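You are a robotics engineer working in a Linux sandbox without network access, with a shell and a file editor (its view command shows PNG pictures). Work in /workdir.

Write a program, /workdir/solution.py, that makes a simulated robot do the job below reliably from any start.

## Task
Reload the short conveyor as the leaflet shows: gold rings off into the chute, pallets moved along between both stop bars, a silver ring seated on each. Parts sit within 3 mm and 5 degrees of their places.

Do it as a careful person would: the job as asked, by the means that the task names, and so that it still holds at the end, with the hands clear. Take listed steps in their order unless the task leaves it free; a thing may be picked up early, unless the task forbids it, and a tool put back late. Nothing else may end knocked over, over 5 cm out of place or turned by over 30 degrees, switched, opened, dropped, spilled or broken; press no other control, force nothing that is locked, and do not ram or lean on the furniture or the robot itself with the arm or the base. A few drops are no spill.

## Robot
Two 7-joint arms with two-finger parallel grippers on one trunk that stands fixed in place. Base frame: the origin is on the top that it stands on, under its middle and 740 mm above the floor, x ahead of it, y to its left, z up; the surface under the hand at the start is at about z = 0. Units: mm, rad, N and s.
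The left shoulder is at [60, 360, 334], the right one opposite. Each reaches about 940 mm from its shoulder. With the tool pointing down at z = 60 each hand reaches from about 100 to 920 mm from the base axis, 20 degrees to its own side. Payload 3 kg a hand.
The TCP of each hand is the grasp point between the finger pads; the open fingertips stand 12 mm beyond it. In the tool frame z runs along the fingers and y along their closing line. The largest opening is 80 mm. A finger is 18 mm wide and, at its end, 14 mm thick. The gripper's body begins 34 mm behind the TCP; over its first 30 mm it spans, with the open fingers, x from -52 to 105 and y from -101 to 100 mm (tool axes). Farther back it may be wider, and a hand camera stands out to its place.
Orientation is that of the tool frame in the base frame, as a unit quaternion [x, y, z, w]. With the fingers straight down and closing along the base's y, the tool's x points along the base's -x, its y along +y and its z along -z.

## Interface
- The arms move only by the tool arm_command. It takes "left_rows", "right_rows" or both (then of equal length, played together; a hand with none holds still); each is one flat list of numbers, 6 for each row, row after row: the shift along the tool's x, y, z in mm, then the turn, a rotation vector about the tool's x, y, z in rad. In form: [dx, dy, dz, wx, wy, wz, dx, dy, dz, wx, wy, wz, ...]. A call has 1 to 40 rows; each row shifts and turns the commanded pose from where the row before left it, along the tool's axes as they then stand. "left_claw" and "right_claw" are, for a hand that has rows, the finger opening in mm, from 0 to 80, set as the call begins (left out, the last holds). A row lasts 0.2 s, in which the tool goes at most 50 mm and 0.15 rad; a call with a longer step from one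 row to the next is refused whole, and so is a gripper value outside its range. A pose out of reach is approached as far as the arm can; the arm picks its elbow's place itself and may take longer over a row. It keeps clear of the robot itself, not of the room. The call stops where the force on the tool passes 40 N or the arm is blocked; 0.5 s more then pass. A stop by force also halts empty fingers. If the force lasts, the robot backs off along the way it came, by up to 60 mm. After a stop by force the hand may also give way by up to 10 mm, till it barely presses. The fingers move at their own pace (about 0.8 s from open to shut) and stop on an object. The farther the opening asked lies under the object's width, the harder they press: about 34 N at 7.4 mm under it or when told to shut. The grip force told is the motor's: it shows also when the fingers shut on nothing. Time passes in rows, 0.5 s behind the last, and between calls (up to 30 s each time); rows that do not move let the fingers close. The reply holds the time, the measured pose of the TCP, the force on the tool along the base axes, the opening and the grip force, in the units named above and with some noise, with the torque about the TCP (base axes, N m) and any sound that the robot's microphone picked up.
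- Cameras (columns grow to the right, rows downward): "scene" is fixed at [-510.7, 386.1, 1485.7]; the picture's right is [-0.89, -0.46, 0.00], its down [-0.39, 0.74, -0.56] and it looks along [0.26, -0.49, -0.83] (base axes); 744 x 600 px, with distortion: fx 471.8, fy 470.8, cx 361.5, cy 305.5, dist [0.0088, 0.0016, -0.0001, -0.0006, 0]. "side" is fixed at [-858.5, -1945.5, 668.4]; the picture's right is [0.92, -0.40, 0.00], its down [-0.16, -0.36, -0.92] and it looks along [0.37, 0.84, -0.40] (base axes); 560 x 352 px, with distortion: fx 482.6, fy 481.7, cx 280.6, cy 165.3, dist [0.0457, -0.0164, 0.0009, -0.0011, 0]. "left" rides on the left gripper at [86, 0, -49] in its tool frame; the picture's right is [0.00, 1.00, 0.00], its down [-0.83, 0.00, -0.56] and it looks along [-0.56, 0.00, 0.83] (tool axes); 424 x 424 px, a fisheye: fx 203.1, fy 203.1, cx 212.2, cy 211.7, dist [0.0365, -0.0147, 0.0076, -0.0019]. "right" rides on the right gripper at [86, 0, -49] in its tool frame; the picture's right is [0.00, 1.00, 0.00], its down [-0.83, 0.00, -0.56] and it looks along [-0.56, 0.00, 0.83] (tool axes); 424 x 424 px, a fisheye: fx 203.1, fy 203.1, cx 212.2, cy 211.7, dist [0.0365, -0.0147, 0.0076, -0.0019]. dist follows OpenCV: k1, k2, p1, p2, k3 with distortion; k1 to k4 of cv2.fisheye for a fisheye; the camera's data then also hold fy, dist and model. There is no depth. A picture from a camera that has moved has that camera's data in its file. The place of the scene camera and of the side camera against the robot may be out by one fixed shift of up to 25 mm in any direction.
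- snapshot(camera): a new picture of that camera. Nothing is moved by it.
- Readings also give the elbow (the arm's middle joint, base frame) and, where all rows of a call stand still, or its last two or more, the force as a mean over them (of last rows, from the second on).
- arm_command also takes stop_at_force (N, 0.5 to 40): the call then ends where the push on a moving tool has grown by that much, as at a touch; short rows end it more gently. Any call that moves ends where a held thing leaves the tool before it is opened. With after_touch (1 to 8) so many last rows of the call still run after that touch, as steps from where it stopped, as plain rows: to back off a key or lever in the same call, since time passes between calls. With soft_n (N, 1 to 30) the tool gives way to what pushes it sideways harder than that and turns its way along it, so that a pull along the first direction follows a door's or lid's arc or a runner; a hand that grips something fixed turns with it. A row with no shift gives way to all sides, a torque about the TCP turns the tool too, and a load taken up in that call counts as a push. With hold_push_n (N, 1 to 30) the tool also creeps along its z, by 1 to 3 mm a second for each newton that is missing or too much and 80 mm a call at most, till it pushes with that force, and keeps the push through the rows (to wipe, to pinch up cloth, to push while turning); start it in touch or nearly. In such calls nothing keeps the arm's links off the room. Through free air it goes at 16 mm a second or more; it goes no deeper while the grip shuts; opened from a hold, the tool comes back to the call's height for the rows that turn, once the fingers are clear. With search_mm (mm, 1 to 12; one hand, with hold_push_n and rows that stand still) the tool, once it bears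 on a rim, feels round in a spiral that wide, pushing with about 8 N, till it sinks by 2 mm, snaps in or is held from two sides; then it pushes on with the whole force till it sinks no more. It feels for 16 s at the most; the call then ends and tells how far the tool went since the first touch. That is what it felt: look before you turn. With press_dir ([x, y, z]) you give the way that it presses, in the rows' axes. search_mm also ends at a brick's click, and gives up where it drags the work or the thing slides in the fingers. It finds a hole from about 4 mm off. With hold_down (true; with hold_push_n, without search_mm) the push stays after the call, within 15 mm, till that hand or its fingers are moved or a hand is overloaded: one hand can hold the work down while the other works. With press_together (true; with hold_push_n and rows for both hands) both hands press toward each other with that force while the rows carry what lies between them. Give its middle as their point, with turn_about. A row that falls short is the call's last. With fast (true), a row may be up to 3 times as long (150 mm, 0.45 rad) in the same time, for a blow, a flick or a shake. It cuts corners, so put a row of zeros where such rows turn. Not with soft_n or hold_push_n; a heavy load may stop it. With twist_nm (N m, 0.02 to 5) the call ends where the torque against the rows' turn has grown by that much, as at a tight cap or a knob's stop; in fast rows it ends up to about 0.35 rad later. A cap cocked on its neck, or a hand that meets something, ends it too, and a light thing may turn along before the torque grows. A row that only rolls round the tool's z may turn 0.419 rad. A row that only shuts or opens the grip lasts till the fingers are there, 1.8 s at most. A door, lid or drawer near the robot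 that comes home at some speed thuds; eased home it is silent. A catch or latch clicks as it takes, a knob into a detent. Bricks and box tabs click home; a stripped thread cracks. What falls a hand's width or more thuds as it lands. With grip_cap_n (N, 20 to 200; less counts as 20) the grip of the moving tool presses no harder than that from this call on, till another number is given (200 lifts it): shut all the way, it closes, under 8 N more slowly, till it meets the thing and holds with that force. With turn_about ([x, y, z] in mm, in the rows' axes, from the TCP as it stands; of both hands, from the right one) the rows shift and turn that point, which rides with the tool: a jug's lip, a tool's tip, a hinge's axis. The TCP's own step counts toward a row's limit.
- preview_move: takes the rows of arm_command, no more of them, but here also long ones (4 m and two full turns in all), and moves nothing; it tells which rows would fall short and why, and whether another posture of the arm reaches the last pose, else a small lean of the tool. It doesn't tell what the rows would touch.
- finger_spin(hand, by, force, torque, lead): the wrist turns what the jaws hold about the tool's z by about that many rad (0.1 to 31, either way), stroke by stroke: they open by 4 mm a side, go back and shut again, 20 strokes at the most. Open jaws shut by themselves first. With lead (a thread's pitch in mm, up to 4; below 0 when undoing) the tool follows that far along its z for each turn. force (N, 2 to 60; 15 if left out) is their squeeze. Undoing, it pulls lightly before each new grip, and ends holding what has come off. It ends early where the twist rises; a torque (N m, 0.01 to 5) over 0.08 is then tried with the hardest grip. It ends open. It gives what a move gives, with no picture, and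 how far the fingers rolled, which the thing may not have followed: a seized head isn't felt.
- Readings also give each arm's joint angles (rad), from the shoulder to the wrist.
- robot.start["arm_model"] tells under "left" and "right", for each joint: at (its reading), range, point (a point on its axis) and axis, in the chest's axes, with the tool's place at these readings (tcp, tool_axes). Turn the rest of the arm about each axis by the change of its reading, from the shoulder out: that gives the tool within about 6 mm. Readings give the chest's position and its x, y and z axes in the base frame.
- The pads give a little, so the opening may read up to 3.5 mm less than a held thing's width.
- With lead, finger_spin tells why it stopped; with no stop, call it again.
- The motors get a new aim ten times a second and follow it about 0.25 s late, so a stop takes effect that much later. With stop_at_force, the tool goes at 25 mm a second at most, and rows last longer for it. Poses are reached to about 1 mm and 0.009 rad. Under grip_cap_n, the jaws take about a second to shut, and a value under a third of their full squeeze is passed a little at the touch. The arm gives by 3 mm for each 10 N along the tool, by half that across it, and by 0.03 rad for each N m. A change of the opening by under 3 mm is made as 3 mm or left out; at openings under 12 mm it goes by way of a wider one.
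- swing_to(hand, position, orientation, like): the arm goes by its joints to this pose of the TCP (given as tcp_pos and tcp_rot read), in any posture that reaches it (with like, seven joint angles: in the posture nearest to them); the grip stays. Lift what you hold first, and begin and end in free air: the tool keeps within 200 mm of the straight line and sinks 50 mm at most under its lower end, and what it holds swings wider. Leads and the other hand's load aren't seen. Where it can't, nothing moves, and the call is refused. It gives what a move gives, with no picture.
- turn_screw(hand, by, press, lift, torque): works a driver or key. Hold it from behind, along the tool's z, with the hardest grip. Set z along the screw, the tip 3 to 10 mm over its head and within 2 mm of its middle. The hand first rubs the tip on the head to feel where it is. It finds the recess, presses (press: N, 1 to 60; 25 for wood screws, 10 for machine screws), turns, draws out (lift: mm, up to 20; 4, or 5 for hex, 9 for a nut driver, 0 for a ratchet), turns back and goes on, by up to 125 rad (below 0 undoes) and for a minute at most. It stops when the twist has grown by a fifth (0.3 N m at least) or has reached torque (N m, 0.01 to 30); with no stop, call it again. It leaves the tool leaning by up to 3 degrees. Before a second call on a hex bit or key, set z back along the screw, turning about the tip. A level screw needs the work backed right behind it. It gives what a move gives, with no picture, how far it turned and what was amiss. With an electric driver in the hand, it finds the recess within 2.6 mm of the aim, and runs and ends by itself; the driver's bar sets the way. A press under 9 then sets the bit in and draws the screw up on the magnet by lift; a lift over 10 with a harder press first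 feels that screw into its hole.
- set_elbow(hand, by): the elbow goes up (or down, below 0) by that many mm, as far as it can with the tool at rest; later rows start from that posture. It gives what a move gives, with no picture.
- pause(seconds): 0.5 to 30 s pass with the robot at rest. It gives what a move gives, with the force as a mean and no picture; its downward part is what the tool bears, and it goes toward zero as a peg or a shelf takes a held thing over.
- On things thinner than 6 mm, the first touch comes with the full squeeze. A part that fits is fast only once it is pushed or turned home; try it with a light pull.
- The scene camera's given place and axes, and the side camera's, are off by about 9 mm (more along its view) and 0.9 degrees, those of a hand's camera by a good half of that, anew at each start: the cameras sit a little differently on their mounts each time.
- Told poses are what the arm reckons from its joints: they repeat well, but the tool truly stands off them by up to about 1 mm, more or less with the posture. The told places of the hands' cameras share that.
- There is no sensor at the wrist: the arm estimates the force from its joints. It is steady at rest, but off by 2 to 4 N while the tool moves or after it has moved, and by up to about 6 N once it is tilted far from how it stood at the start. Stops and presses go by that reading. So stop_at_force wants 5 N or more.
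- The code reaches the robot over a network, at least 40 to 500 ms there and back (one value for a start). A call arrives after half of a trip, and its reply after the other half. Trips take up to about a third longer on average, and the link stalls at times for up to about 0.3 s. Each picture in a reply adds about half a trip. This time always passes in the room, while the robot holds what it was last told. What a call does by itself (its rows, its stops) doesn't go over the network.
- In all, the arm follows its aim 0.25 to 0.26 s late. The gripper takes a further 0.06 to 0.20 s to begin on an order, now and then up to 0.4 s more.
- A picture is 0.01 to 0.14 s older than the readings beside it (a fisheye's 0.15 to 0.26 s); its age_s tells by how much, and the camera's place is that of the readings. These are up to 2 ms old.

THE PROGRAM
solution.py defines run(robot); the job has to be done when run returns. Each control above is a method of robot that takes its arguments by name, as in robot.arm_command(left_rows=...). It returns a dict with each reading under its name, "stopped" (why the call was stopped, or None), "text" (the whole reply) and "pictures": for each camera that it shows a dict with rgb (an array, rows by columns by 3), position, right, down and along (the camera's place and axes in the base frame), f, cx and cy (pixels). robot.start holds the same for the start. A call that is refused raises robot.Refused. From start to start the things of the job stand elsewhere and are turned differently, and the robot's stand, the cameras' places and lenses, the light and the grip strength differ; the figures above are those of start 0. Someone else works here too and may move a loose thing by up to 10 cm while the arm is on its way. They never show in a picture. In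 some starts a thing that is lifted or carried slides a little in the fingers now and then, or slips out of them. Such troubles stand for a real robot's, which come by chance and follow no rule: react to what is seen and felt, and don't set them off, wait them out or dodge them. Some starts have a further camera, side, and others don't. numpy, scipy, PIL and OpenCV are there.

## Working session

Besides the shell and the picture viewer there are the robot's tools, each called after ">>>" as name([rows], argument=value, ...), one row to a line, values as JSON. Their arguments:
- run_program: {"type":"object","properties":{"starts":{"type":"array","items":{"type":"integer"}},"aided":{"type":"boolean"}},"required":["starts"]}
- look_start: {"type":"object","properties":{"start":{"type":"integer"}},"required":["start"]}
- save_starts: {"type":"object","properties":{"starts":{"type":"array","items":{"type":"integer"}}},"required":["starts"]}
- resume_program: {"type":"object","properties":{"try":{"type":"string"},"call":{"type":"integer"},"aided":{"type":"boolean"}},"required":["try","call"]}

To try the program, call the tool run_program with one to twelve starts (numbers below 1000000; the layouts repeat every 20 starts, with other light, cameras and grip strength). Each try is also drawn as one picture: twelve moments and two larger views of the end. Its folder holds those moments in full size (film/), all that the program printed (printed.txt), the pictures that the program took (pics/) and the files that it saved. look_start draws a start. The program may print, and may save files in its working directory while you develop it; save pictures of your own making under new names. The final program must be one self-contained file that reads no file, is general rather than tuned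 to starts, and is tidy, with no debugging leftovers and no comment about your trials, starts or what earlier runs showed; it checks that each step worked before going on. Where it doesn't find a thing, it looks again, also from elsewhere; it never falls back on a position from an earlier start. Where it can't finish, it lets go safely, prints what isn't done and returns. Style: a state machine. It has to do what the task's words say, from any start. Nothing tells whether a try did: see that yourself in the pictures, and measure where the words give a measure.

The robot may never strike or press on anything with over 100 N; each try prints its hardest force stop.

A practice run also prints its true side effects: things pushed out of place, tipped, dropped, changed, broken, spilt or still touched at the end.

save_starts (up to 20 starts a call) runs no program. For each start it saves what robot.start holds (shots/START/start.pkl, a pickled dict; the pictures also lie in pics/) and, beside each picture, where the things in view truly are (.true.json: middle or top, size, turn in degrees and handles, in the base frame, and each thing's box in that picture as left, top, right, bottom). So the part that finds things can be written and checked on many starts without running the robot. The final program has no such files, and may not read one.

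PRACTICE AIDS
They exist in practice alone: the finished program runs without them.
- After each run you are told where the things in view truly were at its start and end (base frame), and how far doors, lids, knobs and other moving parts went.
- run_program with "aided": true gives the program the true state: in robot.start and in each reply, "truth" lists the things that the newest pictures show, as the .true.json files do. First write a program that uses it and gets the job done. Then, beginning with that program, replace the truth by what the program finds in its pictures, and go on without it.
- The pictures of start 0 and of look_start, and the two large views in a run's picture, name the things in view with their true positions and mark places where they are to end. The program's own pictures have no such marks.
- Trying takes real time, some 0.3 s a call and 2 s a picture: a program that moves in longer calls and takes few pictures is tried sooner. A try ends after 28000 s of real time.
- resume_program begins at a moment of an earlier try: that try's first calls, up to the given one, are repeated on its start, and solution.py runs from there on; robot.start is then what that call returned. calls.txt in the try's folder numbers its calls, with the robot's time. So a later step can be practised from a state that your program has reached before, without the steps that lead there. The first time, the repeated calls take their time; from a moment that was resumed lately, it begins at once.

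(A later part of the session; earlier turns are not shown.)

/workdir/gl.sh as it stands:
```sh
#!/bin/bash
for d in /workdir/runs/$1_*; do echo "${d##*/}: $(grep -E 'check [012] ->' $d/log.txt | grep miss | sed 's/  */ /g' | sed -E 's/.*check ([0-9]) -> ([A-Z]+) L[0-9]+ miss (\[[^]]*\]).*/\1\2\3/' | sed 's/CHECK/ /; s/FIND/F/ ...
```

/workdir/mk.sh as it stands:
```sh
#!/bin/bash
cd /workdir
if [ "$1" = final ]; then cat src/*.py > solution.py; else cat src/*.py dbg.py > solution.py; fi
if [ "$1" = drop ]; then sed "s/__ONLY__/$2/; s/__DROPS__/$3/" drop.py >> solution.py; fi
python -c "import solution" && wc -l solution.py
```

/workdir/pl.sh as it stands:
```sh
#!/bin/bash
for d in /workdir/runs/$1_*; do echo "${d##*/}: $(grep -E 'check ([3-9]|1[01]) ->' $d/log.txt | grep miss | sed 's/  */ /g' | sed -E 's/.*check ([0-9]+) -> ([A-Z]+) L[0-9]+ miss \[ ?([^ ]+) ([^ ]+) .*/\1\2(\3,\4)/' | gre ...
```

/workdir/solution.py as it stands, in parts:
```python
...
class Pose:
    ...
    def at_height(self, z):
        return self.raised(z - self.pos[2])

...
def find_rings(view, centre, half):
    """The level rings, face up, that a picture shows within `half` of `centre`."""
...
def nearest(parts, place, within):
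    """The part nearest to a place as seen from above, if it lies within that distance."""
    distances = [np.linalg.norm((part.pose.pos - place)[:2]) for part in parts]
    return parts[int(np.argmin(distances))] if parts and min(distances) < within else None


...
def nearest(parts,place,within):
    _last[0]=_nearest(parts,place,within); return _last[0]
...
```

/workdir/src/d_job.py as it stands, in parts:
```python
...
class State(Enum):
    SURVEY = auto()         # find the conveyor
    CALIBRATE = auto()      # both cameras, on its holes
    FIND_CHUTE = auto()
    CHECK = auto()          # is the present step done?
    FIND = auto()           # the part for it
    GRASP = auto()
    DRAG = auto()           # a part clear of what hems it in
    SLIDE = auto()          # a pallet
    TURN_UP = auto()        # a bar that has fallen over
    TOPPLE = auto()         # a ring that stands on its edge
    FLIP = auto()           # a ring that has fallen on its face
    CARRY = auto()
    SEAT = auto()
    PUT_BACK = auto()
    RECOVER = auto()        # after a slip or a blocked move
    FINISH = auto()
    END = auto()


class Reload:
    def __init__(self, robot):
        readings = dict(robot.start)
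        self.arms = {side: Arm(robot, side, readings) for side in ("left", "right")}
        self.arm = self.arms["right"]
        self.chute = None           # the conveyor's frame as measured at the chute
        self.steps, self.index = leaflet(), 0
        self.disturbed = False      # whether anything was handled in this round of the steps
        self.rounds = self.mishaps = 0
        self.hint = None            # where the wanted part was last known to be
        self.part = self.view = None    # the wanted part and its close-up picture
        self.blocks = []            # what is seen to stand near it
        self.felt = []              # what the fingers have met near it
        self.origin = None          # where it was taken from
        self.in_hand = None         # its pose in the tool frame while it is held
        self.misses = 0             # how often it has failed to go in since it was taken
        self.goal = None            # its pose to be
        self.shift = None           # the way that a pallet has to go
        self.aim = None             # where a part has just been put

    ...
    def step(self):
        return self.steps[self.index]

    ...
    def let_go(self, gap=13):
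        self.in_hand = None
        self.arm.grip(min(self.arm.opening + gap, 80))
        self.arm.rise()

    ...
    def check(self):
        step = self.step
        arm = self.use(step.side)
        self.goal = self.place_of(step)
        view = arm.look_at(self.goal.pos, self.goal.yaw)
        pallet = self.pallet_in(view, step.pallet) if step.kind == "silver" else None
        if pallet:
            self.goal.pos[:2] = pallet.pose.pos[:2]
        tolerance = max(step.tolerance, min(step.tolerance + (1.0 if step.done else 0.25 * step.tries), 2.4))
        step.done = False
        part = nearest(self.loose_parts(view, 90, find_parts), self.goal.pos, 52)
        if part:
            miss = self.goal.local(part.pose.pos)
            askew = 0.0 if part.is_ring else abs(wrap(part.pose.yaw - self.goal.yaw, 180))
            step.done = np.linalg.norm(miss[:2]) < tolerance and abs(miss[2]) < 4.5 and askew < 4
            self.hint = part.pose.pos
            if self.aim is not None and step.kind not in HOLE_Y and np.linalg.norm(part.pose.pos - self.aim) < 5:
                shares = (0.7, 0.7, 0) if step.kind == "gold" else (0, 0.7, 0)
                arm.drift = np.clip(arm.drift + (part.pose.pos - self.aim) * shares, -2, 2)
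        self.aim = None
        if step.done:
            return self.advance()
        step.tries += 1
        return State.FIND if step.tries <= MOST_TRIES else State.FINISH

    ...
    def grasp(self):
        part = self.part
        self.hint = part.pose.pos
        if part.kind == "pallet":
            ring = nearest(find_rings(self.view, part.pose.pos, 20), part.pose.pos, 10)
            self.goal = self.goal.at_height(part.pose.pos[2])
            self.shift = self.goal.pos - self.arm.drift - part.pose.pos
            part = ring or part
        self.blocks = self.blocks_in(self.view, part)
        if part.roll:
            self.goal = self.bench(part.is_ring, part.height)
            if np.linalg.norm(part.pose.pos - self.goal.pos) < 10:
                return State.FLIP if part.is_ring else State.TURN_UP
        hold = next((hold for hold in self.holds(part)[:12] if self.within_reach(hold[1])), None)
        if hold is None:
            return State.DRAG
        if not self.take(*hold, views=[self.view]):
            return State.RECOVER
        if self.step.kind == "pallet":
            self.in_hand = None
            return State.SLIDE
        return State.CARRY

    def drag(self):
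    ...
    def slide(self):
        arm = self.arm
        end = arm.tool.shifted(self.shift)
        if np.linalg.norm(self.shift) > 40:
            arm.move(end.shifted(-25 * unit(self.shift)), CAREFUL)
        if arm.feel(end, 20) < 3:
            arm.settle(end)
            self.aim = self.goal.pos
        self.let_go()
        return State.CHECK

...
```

```bash
cd /workdir && ./gl.sh 031; ./pl.sh 031; sed -n '4,75p' runs/031_start414/log.txt | sed 's/  */ /g' | cut -c1-140 | grep -v "carry\|seat"
```

```text
031_start110: 0 [ 1.4 -0.3 -2. ] 1 [ 0.6 0.3 -0.5] 2 [-1.2 -0.8 -0.6] 0 [ 1.3 -0.2 -0.8] 1 [ 0.5 -0.2 -1.1] 2 [-1.4 -0.6 -0.1]  leftstops 1
031_start310: 0 [ 0.6 -0.8 -0.3] 1 [-0.4 0.1 -0.8] 2 [-0.4 0.2 -0.7] 0 [ 0.5 -0.8 -0. ] 1 [-0.3 0.1 -0.4] 2 [-0.2 -0.1 -1. ]  leftstops 1
031_start414: 0F[-2.2 0.4 -0.1] 0 [-1.1 0.3 -0.2] 1F[ 2.2 -0.9 0.5] 1F[-2.2 0.4 0.4] 1 [0.5 0.3 0.1] 2F[ 2.3 -0.7 0.6] 2F[-3.2 0.2 0.3] 2 [-1.5 0.1 0.6] 0 [-0.8 0.4 -0.2] 1 [-0.3 0.1 0.5] 2 [-1.2 0.1 0.8]  leftstops 0
031_start501: 0 [-0.3 0.7 -0.4] 1 [-0.2 -0.7 -0.8] 2 [ 0.5 -0.5 -0.4] 0 [-0.3 0.7 -0.1] 1 [-0.1 -0.6 -0. ] 2 [ 0.2 -0.5 -0.4]  leftstops 0
031_start502: 0 [ 0.4 -1. 0.5] 1 [1.6 0.5 0.5] 2 [ 1. -0.6 0.7] 0 [ 0.8 -1.3 0.6] 1 [1.3 0.4 0.4] 2 [ 1.2 -0.5 0.4]  leftstops 0
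031_start508: 0 [ 1. -0.5 0.6] 1 [ 0.3 0.5 -0. ] 2 [-0.5 -0.5 0.7] 0 [ 1. -0.6 0.4] 1 [ 0.4 0.4 -0.2] 2 [-0.7 -0.3 0.6]  leftstops 0
031_start512: 0 [-0.9 0.2 0.3] 1 [ 0.3 -0.6 0.5] 2 [-0.5 0.3 0.9] 0 [-0.6 0. 0.5] 1 [ 0. -0.7 0.6] 2 [-0.7 0.1 0.7]  leftstops 0
031_start516: 0 [-1. 0.2 -0.4] 1 [-0.8 1.1 0. ] 2 [ 0.2 -0.2 -0.1] 0 [-0.7 0.3 -0.3] 1 [-0.9 1.1 0. ] 2 [-0.3 -0.2 0.4]  leftstops 0
031_start110: 5F(0.5,5.7) 5(0.3,-0.1) 6F(0.6,5.5) 6(0.4,-0.5) 7F(0.5,6.) 7(0.2,0.9) 5(1.,-0.4) 6(1.7,-0.4) 7(0.,0.1)  presses 0
031_start310: 5F(-1.1,4.6) 5(0.1,-0.4) 6F(-0.5,4.1) 6(0.2,0.3) 7F(-0.,3.9) 7(0.4,0.1) 5(0.8,-0.2) 6(-0.,0.) 7(0.1,0.6)  presses 0
031_start414: 5F(1.7,3.3) 5(-0.3,0.6) 6F(1.2,4.1) 6(0.2,0.2) 7F(0.8,5.6) 7(-0.5,0.3) 5(1.2,0.2) 6(1.,0.5) 7(-0.3,0.4)  presses 0
031_start501: 5F(1.2,5.4) 5(-0.,0.8) 6F(1.4,6.1) 6(0.,0.2) 7F(0.8,7.) 7(-0.5,-0.2) 5(1.8,-0.5) 6(1.,-0.2) 7(-0.4,0.2)  presses 0
031_start502: 5F(-0.5,4.7) 5(0.1,-0.7) 6F(0.2,5.1) 6(-0.2,-0.3) 7F(1.,5.9) 7(0.6,-0.2) 5(-0.2,-0.6) 6(-0.2,-0.5) 7(1.1,0.5)  presses 2
031_start508: 5F(0.7,6.2) 5(-0.3,-0.7) 6F(1.,6.1) 6(-0.1,-0.3) 7F(0.4,5.7) 7(0.4,0.5) 5(0.2,-0.5) 6(-0.3,0.2) 7(2.,-0.1)  presses 0
031_start512: 5F(0.1,3.7) 5(0.3,1.) 6F(0.3,5.) 6(-0.5,0.2) 7F(0.2,6.1) 7(0.2,-0.5) 5(0.6,-0.) 6(-0.6,0.2) 7(0.7,-0.1)  presses 1
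031_start516: 5F(-1.3,3.7) 5F(-0.,1.4) 5(0.1,0.3) 6F(-0.5,5.3) 6(0.1,0.1) 7F(-0.6,6.9) 7(-0.5,-0.1) 5(-0.3,-0.) 6(0.3,0.) 7(-0.4,0.6)  presses 0
[70] check 0 -> FIND L16 
[72] find 0 -> GRASP L20 gold [ 0.4 334. 108.6] tilt 0 yaw 0 roll 0 
[88] grasp 0 -> CARRY L21 gold [ -0.1 333.9 107.9] tilt 0 yaw 0 roll 0 tcp-top [-0.1 0.4 1.2] w 56.5
 held moved [0. 0. 1.7] tilt 0.3 over goal [-0.4 0.1 36.1] w 56.5
[118] check 0 -> FIND L23 miss [-2.2 0.4 -0.1] tilt 0.0 
[121] find 0 -> GRASP L27 gold [125.3 339. 71.8] tilt 0 yaw -0 roll 0 
[136] grasp 0 -> CARRY L28 gold [125.2 338.9 70.5] tilt 0 yaw 60 roll 0 tcp-top [ 0.2 -0.3 5.1] w 57.1
 held moved [0. 0. 1.8] tilt 0.1 over goal [-0. -1.3 35.6] w 57.1
[171] check 0 -> CHECK L30 miss [-1.1 0.3 -0.2] tilt 0.0 
[173] check 1 -> FIND L31 
[176] find 1 -> GRASP L35 gold [ 0.2 224.3 108.3] tilt 0 yaw 0 roll 0 
[191] grasp 1 -> CARRY L36 gold [ -0.1 224.3 108.1] tilt 0 yaw 0 roll 0 tcp-top [0.2 0.6 2.4] w 56.5
 held moved [0. 0. 1.4] tilt 0.1 over goal [-0.4 -2. 35.3] w 56.5
[223] check 1 -> FIND L38 miss [ 2.2 -0.9 0.5] tilt 0.0 
[225] find 1 -> GRASP L42 gold [124.3 274. 71.8] tilt 0 yaw 0 roll 0 
[241] grasp 1 -> CARRY L43 gold [124.1 273.9 70.7] tilt 0 yaw 45 roll 0 tcp-top [-0.2 0.8 5.1] w 57.4
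 held moved [0. 0. 1.2] tilt 0.1 over goal [ 0.5 0.1 34.5] w 57.4
[277] check 1 -> FIND L45 miss [-2.2 0.4 0.4] tilt 0.0 
[280] find 1 -> GRASP L49 gold [125.3 278.3 71.2] tilt 0 yaw 0 roll 0 
[295] grasp 1 -> CARRY L50 gold [125. 278.1 70.8] tilt 0 yaw 45 roll 0 tcp-top [0.2 0. 5.9] w 57.8
 held moved [0. 0. 1.7] tilt 0.2 over goal [ 0.4 -1.6 35.5] w 57.8
[330] check 1 -> CHECK L52 miss [0.5 0.3 0.1] tilt 0.0 
[332] check 2 -> FIND L53 
[334] find 2 -> GRASP L57 gold [ 0.1 114.3 108.4] tilt 0 yaw -0 roll 0 
[350] grasp 2 -> CARRY L58 gold [ -0.2 114.4 108.2] tilt 0 yaw -0 roll 0 tcp-top [0.3 0. 1.4] w 56.5
 held moved [0. 0. 0.2] tilt 0.3 over goal [-0. -2.3 34. ] w 56.5
[381] check 2 -> FIND L60 miss [ 2.3 -0.7 0.6] tilt 0.0 
[384] find 2 -> GRASP L64 gold [124.1 213.3 71.5] tilt 0 yaw 1 roll 0 
[400] grasp 2 -> CARRY L65 gold [124.2 213.1 69.8] tilt 0 yaw 46 roll 0 tcp-top [-0.3 -0.2 6. ] w 57.5
 held moved [0. 0. 2.2] tilt 0.2 over goal [ 0.4 0.5 36.1] w 57.5
[438] check 2 -> FIND L67 miss [-3.2 0.2 0.3] tilt 0.0 
[440] find 2 -> GRASP L71 gold [125. 218.4 71.4] tilt 0 yaw -0 roll 0 
[456] grasp 2 -> CARRY L72 gold [124.8 218.3 70.3] tilt 0 yaw 45 roll 0 tcp-top [-0.7 -0. 5.8] w 57.8
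 held moved [0. 0. 1.] tilt 0.3 over goal [ 0.3 -1.8 35.1] w 57.8
[487] check 2 -> CHECK L74 miss [-1.5 0.1 0.6] tilt 0.0 
[490] check 3 -> FIND L75 
[499] find 3 -> GRASP L80 red [160.2 57.8 41.8] tilt 0 yaw -0 roll 0 
[514] grasp 3 -> CARRY L81 red [160.1 58. 42. ] tilt 0 yaw -0 roll 0 tcp-top [ 0. -0.1 -1.8] w 15.8
 held moved [ 0. 0. -1.1] tilt 0.4 over goal [ 0.2 0.2 33.3] w 15.8
[551] check 3 -> CHECK L83 miss [ 0.5 0.3 -0.5] tilt 0.0 
[553] check 4 -> FIND L84 
[562] find 4 -> GRASP L86 pallet [ -0.3 335.2 74. ] tilt 0 yaw 0 roll 0 
[569] grasp 4 -> SLIDE L87 pallet [ -0.2 335.2 74.1] tilt 0 yaw 0 roll 0 tcp-top [-0.4 -0.1 30.5] w 21.8
[578] slide 4 -> CHECK L87 
[593] check 4 -> CHECK L88 miss [ 0.6 -1.5 0. ] tilt 0.0 
[595] check 5 -> FIND L89 miss [1.7 3.3 0. ] tilt 0.0 
[604] find 5 -> GRASP L90 pallet [ 1.9 -281. 74. ] tilt 0 yaw 0 roll 0 
[607] grasp 5 -> SLIDE L91 pallet [ 1.8 -281. 73.6] tilt 0 yaw 0 roll 0 tcp-top [ 0.3 -0.5 29.8] w 21.9
[619] slide 5 -> CHECK L91 
[623] check 5 -> CHECK L92 miss [-0.3 0.6 0. ] tilt 0.0 
[625] check 6 -> FIND L93 miss [1.2 4.1 0. ] tilt 0.0 
[628] find 6 -> GRASP L94 pallet [ 1.1 -176.3 74. ] tilt 0 yaw 0 roll 0 
[630] grasp 6 -> SLIDE L95 pallet [ 1.2 -176.3 73.4] tilt 0 yaw 0 roll 0 tcp-top [ 0.2 0. 29.7] w 21.9
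[642] slide 6 -> CHECK L95 
```

```bash
cd /workdir && python - <<'EOF'
def rep(p,a,b):
    s=open(p).read(); assert s.count(a)==1,a; open(p,'w').write(s.replace(a,b))
p='src/d_job.py'
rep(p,'''        self.hint = part.pose.pos
        if part.kind == "pallet":
            ring = nearest(find_rings(self.view, part.pose.pos, 20), part.pose.pos, 10)
            self.goal = self.goal.at_height(part.pose.pos[2])
            self.shift = self.goal.pos - self.arm.drift - part.pose.pos
            part = ring or part
''','''        self.hint, self.shift = part.pose.pos, None
        way = self.goal.pos - part.pose.pos
        if part.kind == "pallet":
            self.shift = (way - self.arm.drift) * (1, 1, 0)
            part = nearest(find_rings(self.view, part.pose.pos, 20), part.pose.pos, 10) or part
        elif part.kind == "gold" and not part.roll and part.pose.tilt < 3 and np.linalg.norm(way) < 6:
            self.shift = way * (1, 1, 0)
''')
rep(p,'''        if self.step.kind == "pallet":
            self.in_hand = None
            return State.SLIDE
        return State.CARRY
''','''        if self.shift is None:
            return State.CARRY
        self.in_hand = None
        return State.SLIDE
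''')
rep(p,'''            self.aim = self.goal.pos
        self.let_go()
''','''            self.aim = self.goal.pos if self.step.kind == "pallet" else None
        self.let_go(8)
''')
rep(p,'''    SLIDE = auto()          # a pallet
''','''    SLIDE = auto()          # a pallet, or a ring that lies just beside its place in the chute
''')
rep(p,'''        self.shift = None           # the way that a pallet has to go
''','''        self.shift = None           # the way that it has to be slid, if it is not to be lifted
''')
EOF
./mk.sh; sed -n '/def grasp/,/def drag/p;/def slide/,/def carry/p' src/d_job.py
# a dev-only variant that makes the first placements miss, to exercise the slide
cat >> solution.py <<'EOF'
_init=Reload.__init__
def _init2(self,robot):
    _init(self,robot); self.steps=self.steps[:3]
Reload.__init__=_init2
_seat=Reload.seat
_offs=[(0,-3.0,0),(1.8,-2.5,0),(-1.8,-4,0)]
def _seat2(self):
    self.arm.drift=-np.array(_offs[self.index],float); return _seat(self)
Reload.seat=_seat2
EOF
```

```text
1542 solution.py
    def grasp(self):
        part = self.part
        self.hint, self.shift = part.pose.pos, None
        way = self.goal.pos - part.pose.pos
        if part.kind == "pallet":
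            self.shift = (way - self.arm.drift) * (1, 1, 0)
            part = nearest(find_rings(self.view, part.pose.pos, 20), part.pose.pos, 10) or part
        elif part.kind == "gold" and not part.roll and part.pose.tilt < 3 and np.linalg.norm(way) < 6:
            self.shift = way * (1, 1, 0)
        self.blocks = self.blocks_in(self.view, part)
        if part.roll:
            self.goal = self.bench(part.is_ring, part.height)
            if np.linalg.norm(part.pose.pos - self.goal.pos) < 10:
                return State.FLIP if part.is_ring else State.TURN_UP
        hold = next((hold for hold in self.holds(part)[:12] if self.within_reach(hold[1])), None)
        if hold is None:
            return State.DRAG
        if not self.take(*hold, views=[self.view]):
            return State.RECOVER
        if self.shift is None:
            return State.CARRY
        self.in_hand = None
        return State.SLIDE

    def drag(self):
    def slide(self):
        arm = self.arm
        end = arm.tool.shifted(self.shift)
        if np.linalg.norm(self.shift) > 40:
            arm.move(end.shifted(-25 * unit(self.shift)), CAREFUL)
        if arm.feel(end, 20) < 3:
            arm.settle(end)
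            self.aim = self.goal.pos if self.step.kind == "pallet" else None
        self.let_go(8)
        return State.CHECK

    def carry(self):
```

>>> run_program(starts=[414,110])

```text
start 414: the program ran to its end; ended at 311 s after 258 calls; force stops 0; side effects: none; picture: runs/032_start414/film.png
truly, at the start (base frame, mm): gold hub ring middle [258.0, 75.0, 98.0], turned 180.0 degrees; small pallet middle [258.0, 75.0, 71.0], turned -90.0 degrees; silver hub ring middle [424.0, -120.0, 15.0], turned 179.0 degrees; gold hub ring middle [258.0, 185.0, 98.0], turned 180.0 degrees; small pallet middle [258.0, 185.0, 71.0], turned -90.0 degrees; silver hub ring middle [422.0, -210.0, 15.0], turned 179.0 degrees; gold hub ring middle [258.0, 295.0, 98.0], turned 180.0 degrees; small pallet middle [258.0, 295.0, 71.0], turned -90.0 degrees; silver hub ring middle [420.0, -300.0, 15.0], turned 179.0 degrees; red stop bar middle [418.0, 18.0, 24.0], turned -90.0 degrees; yellow stop bar middle [418.0, -38.0, 24.0], turned -90.0 degrees; conveyor leaflet middle [591.0, -13.0, 133.0], turned -90.0 degrees; blank tray middle [422.0, -210.0, 6.0], turned -91.0 degrees
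truly, at the end (base frame, mm): gold hub ring middle [382.0, 177.0, 61.0], turned 90.0 degrees; small pallet middle [258.0, 76.0, 71.0], turned -90.0 degrees; silver hub ring middle [424.0, -120.0, 15.0], turned 179.0 degrees; gold hub ring middle [383.0, 238.0, 61.0], turned 91.0 degrees; small pallet middle [258.0, 186.0, 71.0], turned -90.0 degrees; silver hub ring middle [422.0, -210.0, 15.0], turned 179.0 degrees; gold hub ring middle [380.0, 298.0, 61.0], turned 91.0 degrees; small pallet middle [258.0, 296.0, 71.0], turned -90.0 degrees; silver hub ring middle [420.0, -300.0, 15.0], turned 179.0 degrees; red stop bar middle [418.0, 18.0, 24.0], turned -90.0 degrees; yellow stop bar middle [418.0, -38.0, 24.0], turned -90.0 degrees; accordion spring middle [312.0, -519.0, 15.0], turned -90.0 degrees; accordion spring middle [268.0, -519.0, 15.0], turned -90.0 degrees; accordion spring middle [312.0, -563.0, 15.0], turned -90.0 degrees; accordion spring middle [268.0, -563.0, 15.0], turned -90.0 degrees; accordion spring middle [224.0, -519.0, 15.0], turned -90.0 degrees
The conveyor is reloaded.

start 110: the program ran to its end; ended at 387 s after 343 calls; force stops 0; side effects: none; picture: runs/032_start110/film.png
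truly, at the start (base frame, mm): gold hub ring middle [308.0, 175.0, 98.0], turned 180.0 degrees; small pallet middle [308.0, 175.0, 71.0], turned -90.0 degrees; silver hub ring middle [469.0, -128.0, 15.0], turned -180.0 degrees; gold hub ring middle [308.0, 285.0, 98.0], turned 180.0 degrees; small pallet middle [308.0, 285.0, 71.0], turned -90.0 degrees; silver hub ring middle [470.0, -218.0, 15.0], turned -180.0 degrees; gold hub ring middle [308.0, 395.0, 98.0], turned 180.0 degrees; small pallet middle [308.0, 395.0, 71.0], turned -90.0 degrees; silver hub ring middle [470.0, -308.0, 15.0], turned -180.0 degrees; red stop bar middle [468.0, 118.0, 24.0], turned -90.0 degrees; yellow stop bar middle [468.0, 62.0, 24.0], turned -90.0 degrees; conveyor leaflet middle [642.0, 60.0, 133.0], turned -90.0 degrees; blank tray middle [470.0, -218.0, 6.0], turned -90.0 degrees
truly, at the end (base frame, mm): gold hub ring middle [433.0, 276.0, 61.0], turned 46.0 degrees; small pallet middle [308.0, 175.0, 71.0], turned -90.0 degrees; silver hub ring middle [469.0, -128.0, 15.0], turned -180.0 degrees; gold hub ring middle [433.0, 338.0, 61.0], turned 91.0 degrees; small pallet middle [308.0, 286.0, 71.0], turned -90.0 degrees; silver hub ring middle [470.0, -218.0, 15.0], turned -180.0 degrees; gold hub ring middle [432.0, 399.0, 61.0], turned 90.0 degrees; small pallet middle [308.0, 395.0, 71.0], turned -90.0 degrees; silver hub ring middle [470.0, -308.0, 15.0], turned -180.0 degrees; red stop bar middle [468.0, 118.0, 24.0], turned -90.0 degrees; yellow stop bar middle [468.0, 62.0, 24.0], turned -90.0 degrees; accordion spring middle [362.0, -419.0, 15.0], turned -90.0 degrees; accordion spring middle [362.0, -463.0, 15.0], turned -90.0 degrees; accordion spring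 middle [318.0, -419.0, 15.0], turned -90.0 degrees; accordion spring middle [318.0, -463.0, 15.0], turned -90.0 degrees; clutch roller middle [362.0, -507.0, 15.0], turned -180.0 degrees
The conveyor is reloaded.
```

```bash
cd /workdir; ls; ./gl.sh 032; cat runs/032_start414/log.txt | head -100
```

```text
M1.pkl
M7.pkl
body.py
c1.py
c2.py
c3.py
c4.py
cal0.py
collect.py
dbg.py
drop.py
drops.py
exp1.py
gl.sh
kin.py
kin2.py
lg.sh
lib0.py
mk.sh
mkres.py
pics
pl.sh
runs
sh.py
shots
solution.py
src
src_v1
src_v2
start0
t0.py
t1.py
t10.py
t2.py
t3.py
t4.out
t4.py
t5.py
t6.py
t7.py
t8.py
t9.py
tl.py
u0.py
u1.py
u2.py
u3.py
u4.py
u5.py
u6.py
u7.py
v
w1.py
w2.py
032_start110: 0F[ 3. -0.3 -1.1] 0 [-0.7 -0.9 -0.9] 1F[ 3.3 1.3 -1.4] 1 [-0.1 0.2 -1.1] 2F[ 5.6 -2.4 -0.8] 2F[ 5. -2.3 -0.5] 2 [ 0.4 -0.1 -0.3] 0 [-0.6 -0.8 -0.7] 1 [-0.7 -0.1 -1.5] 2FINISH[ 0.4 -0.1 -0.9]  leftstops 0
032_start414: 0 [ 1.2 -0.7 0.2] 1F[ 1.3 2.4 -0.4] 1 [-1.3 0.8 0.4] 2F[ 3. -1.6 0.5] 2 [-1.1 -0.7 0.7] 0 [-0.3 -1.9 0.6] 1 [-1.3 0.8 0.6] 2FINISH[-1. -0.9 0.3]  leftstops 0
[0] survey 0 -> CALIBRATE L1 
[10] calibrate 0 -> FIND_CHUTE L14 left [ 2.3  1.  -8.9] [257.2 -38.2  -0.4] -0.07 right [-1.1 -1.5  6. ] [256.6 -39.3  -0.2] -0.07
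[65] find_chute 0 -> CHECK L15 [256.7 -38.9  -0.4] -0.05
[71] check 0 -> FIND L16 
[73] find 0 -> GRASP L20 gold [ -0.3 334.2 108.5] tilt 0 yaw 1 roll 0 
[88] grasp 0 -> CARRY L21 gold [ -0.6 334.2 107.7] tilt 0 yaw 1 roll 0  tcp-top [ 0.3 -0.2  0.6] w 56.6
[99] carry 0 -> SEAT L21 
      held moved [0.  0.  1.7] tilt 0.3 over goal [ 0.2 -3.9 35.2]  w 56.6
[104] seat 0 -> CHECK L22 
[115] check 0 -> CHECK L23 miss [ 1.2 -0.7  0.2] tilt 0.0 
[118] check 1 -> FIND L24 
[120] find 1 -> GRASP L28 gold [ -0.3 224.4 108.1] tilt 0 yaw -0 roll 0 
[136] grasp 1 -> CARRY L29 gold [ -0.6 224.5 107.5] tilt 0 yaw -0 roll 0  tcp-top [ 0.4 -0.1  0.9] w 56.5
[147] carry 1 -> SEAT L29 
      held moved [0.  0.  1.2] tilt 0.2 over goal [ 1.8 -1.4 35.2]  w 56.5
[152] seat 1 -> CHECK L30 
[164] check 1 -> FIND L31 miss [ 1.3  2.4 -0.4] tilt 0.0 
[167] find 1 -> GRASP L35 gold [126.7 274.8  71.4] tilt 0 yaw -0 roll 0 
[183] grasp 1 -> SLIDE L36 gold [126.3 274.9  70.1] tilt 0 yaw -45 roll 0  tcp-top [0.1 0.1 5.6] w 57.5
[196] slide 1 -> CHECK L36 
[203] check 1 -> CHECK L37 miss [-1.3  0.8  0.4] tilt 0.0 
[206] check 2 -> FIND L38 
[208] find 2 -> GRASP L42 gold [ -0.  114.4 107.6] tilt 0 yaw -0 roll 0 
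[224] grasp 2 -> CARRY L43 gold [ -0.4 114.5 107.8] tilt 0 yaw -0 roll 0  tcp-top [-0.1  0.3  1.3] w 56.5
[238] carry 2 -> SEAT L43 
      held moved [0.  0.  0.5] tilt 0.1 over goal [-1.4 -3.4 34.6]  w 56.5
[243] seat 2 -> CHECK L44 
[256] check 2 -> FIND L45 miss [ 3.  -1.6  0.5] tilt 0.0 
[258] find 2 -> GRASP L49 gold [122.5 212.4  71.1] tilt 0 yaw 0 roll 0 
[274] grasp 2 -> SLIDE L50 gold [122.4 212.2  70.2] tilt 0 yaw 45 roll 0  tcp-top [-0.5  0.5  5.8] w 57.4
[286] slide 2 -> CHECK L50 
[290] check 2 -> CHECK L51 miss [-1.1 -0.7  0.7] tilt 0.0 
[296] check 0 -> CHECK L52 miss [-0.3 -1.9  0.6] tilt 0.0 
[299] check 1 -> CHECK L53 miss [-1.3  0.8  0.6] tilt 0.0 
[302] check 2 -> FINISH L54 miss [-1.  -0.9  0.3] tilt 0.0 
[304] finish 0 -> END L54 
The conveyor is reloaded.
```

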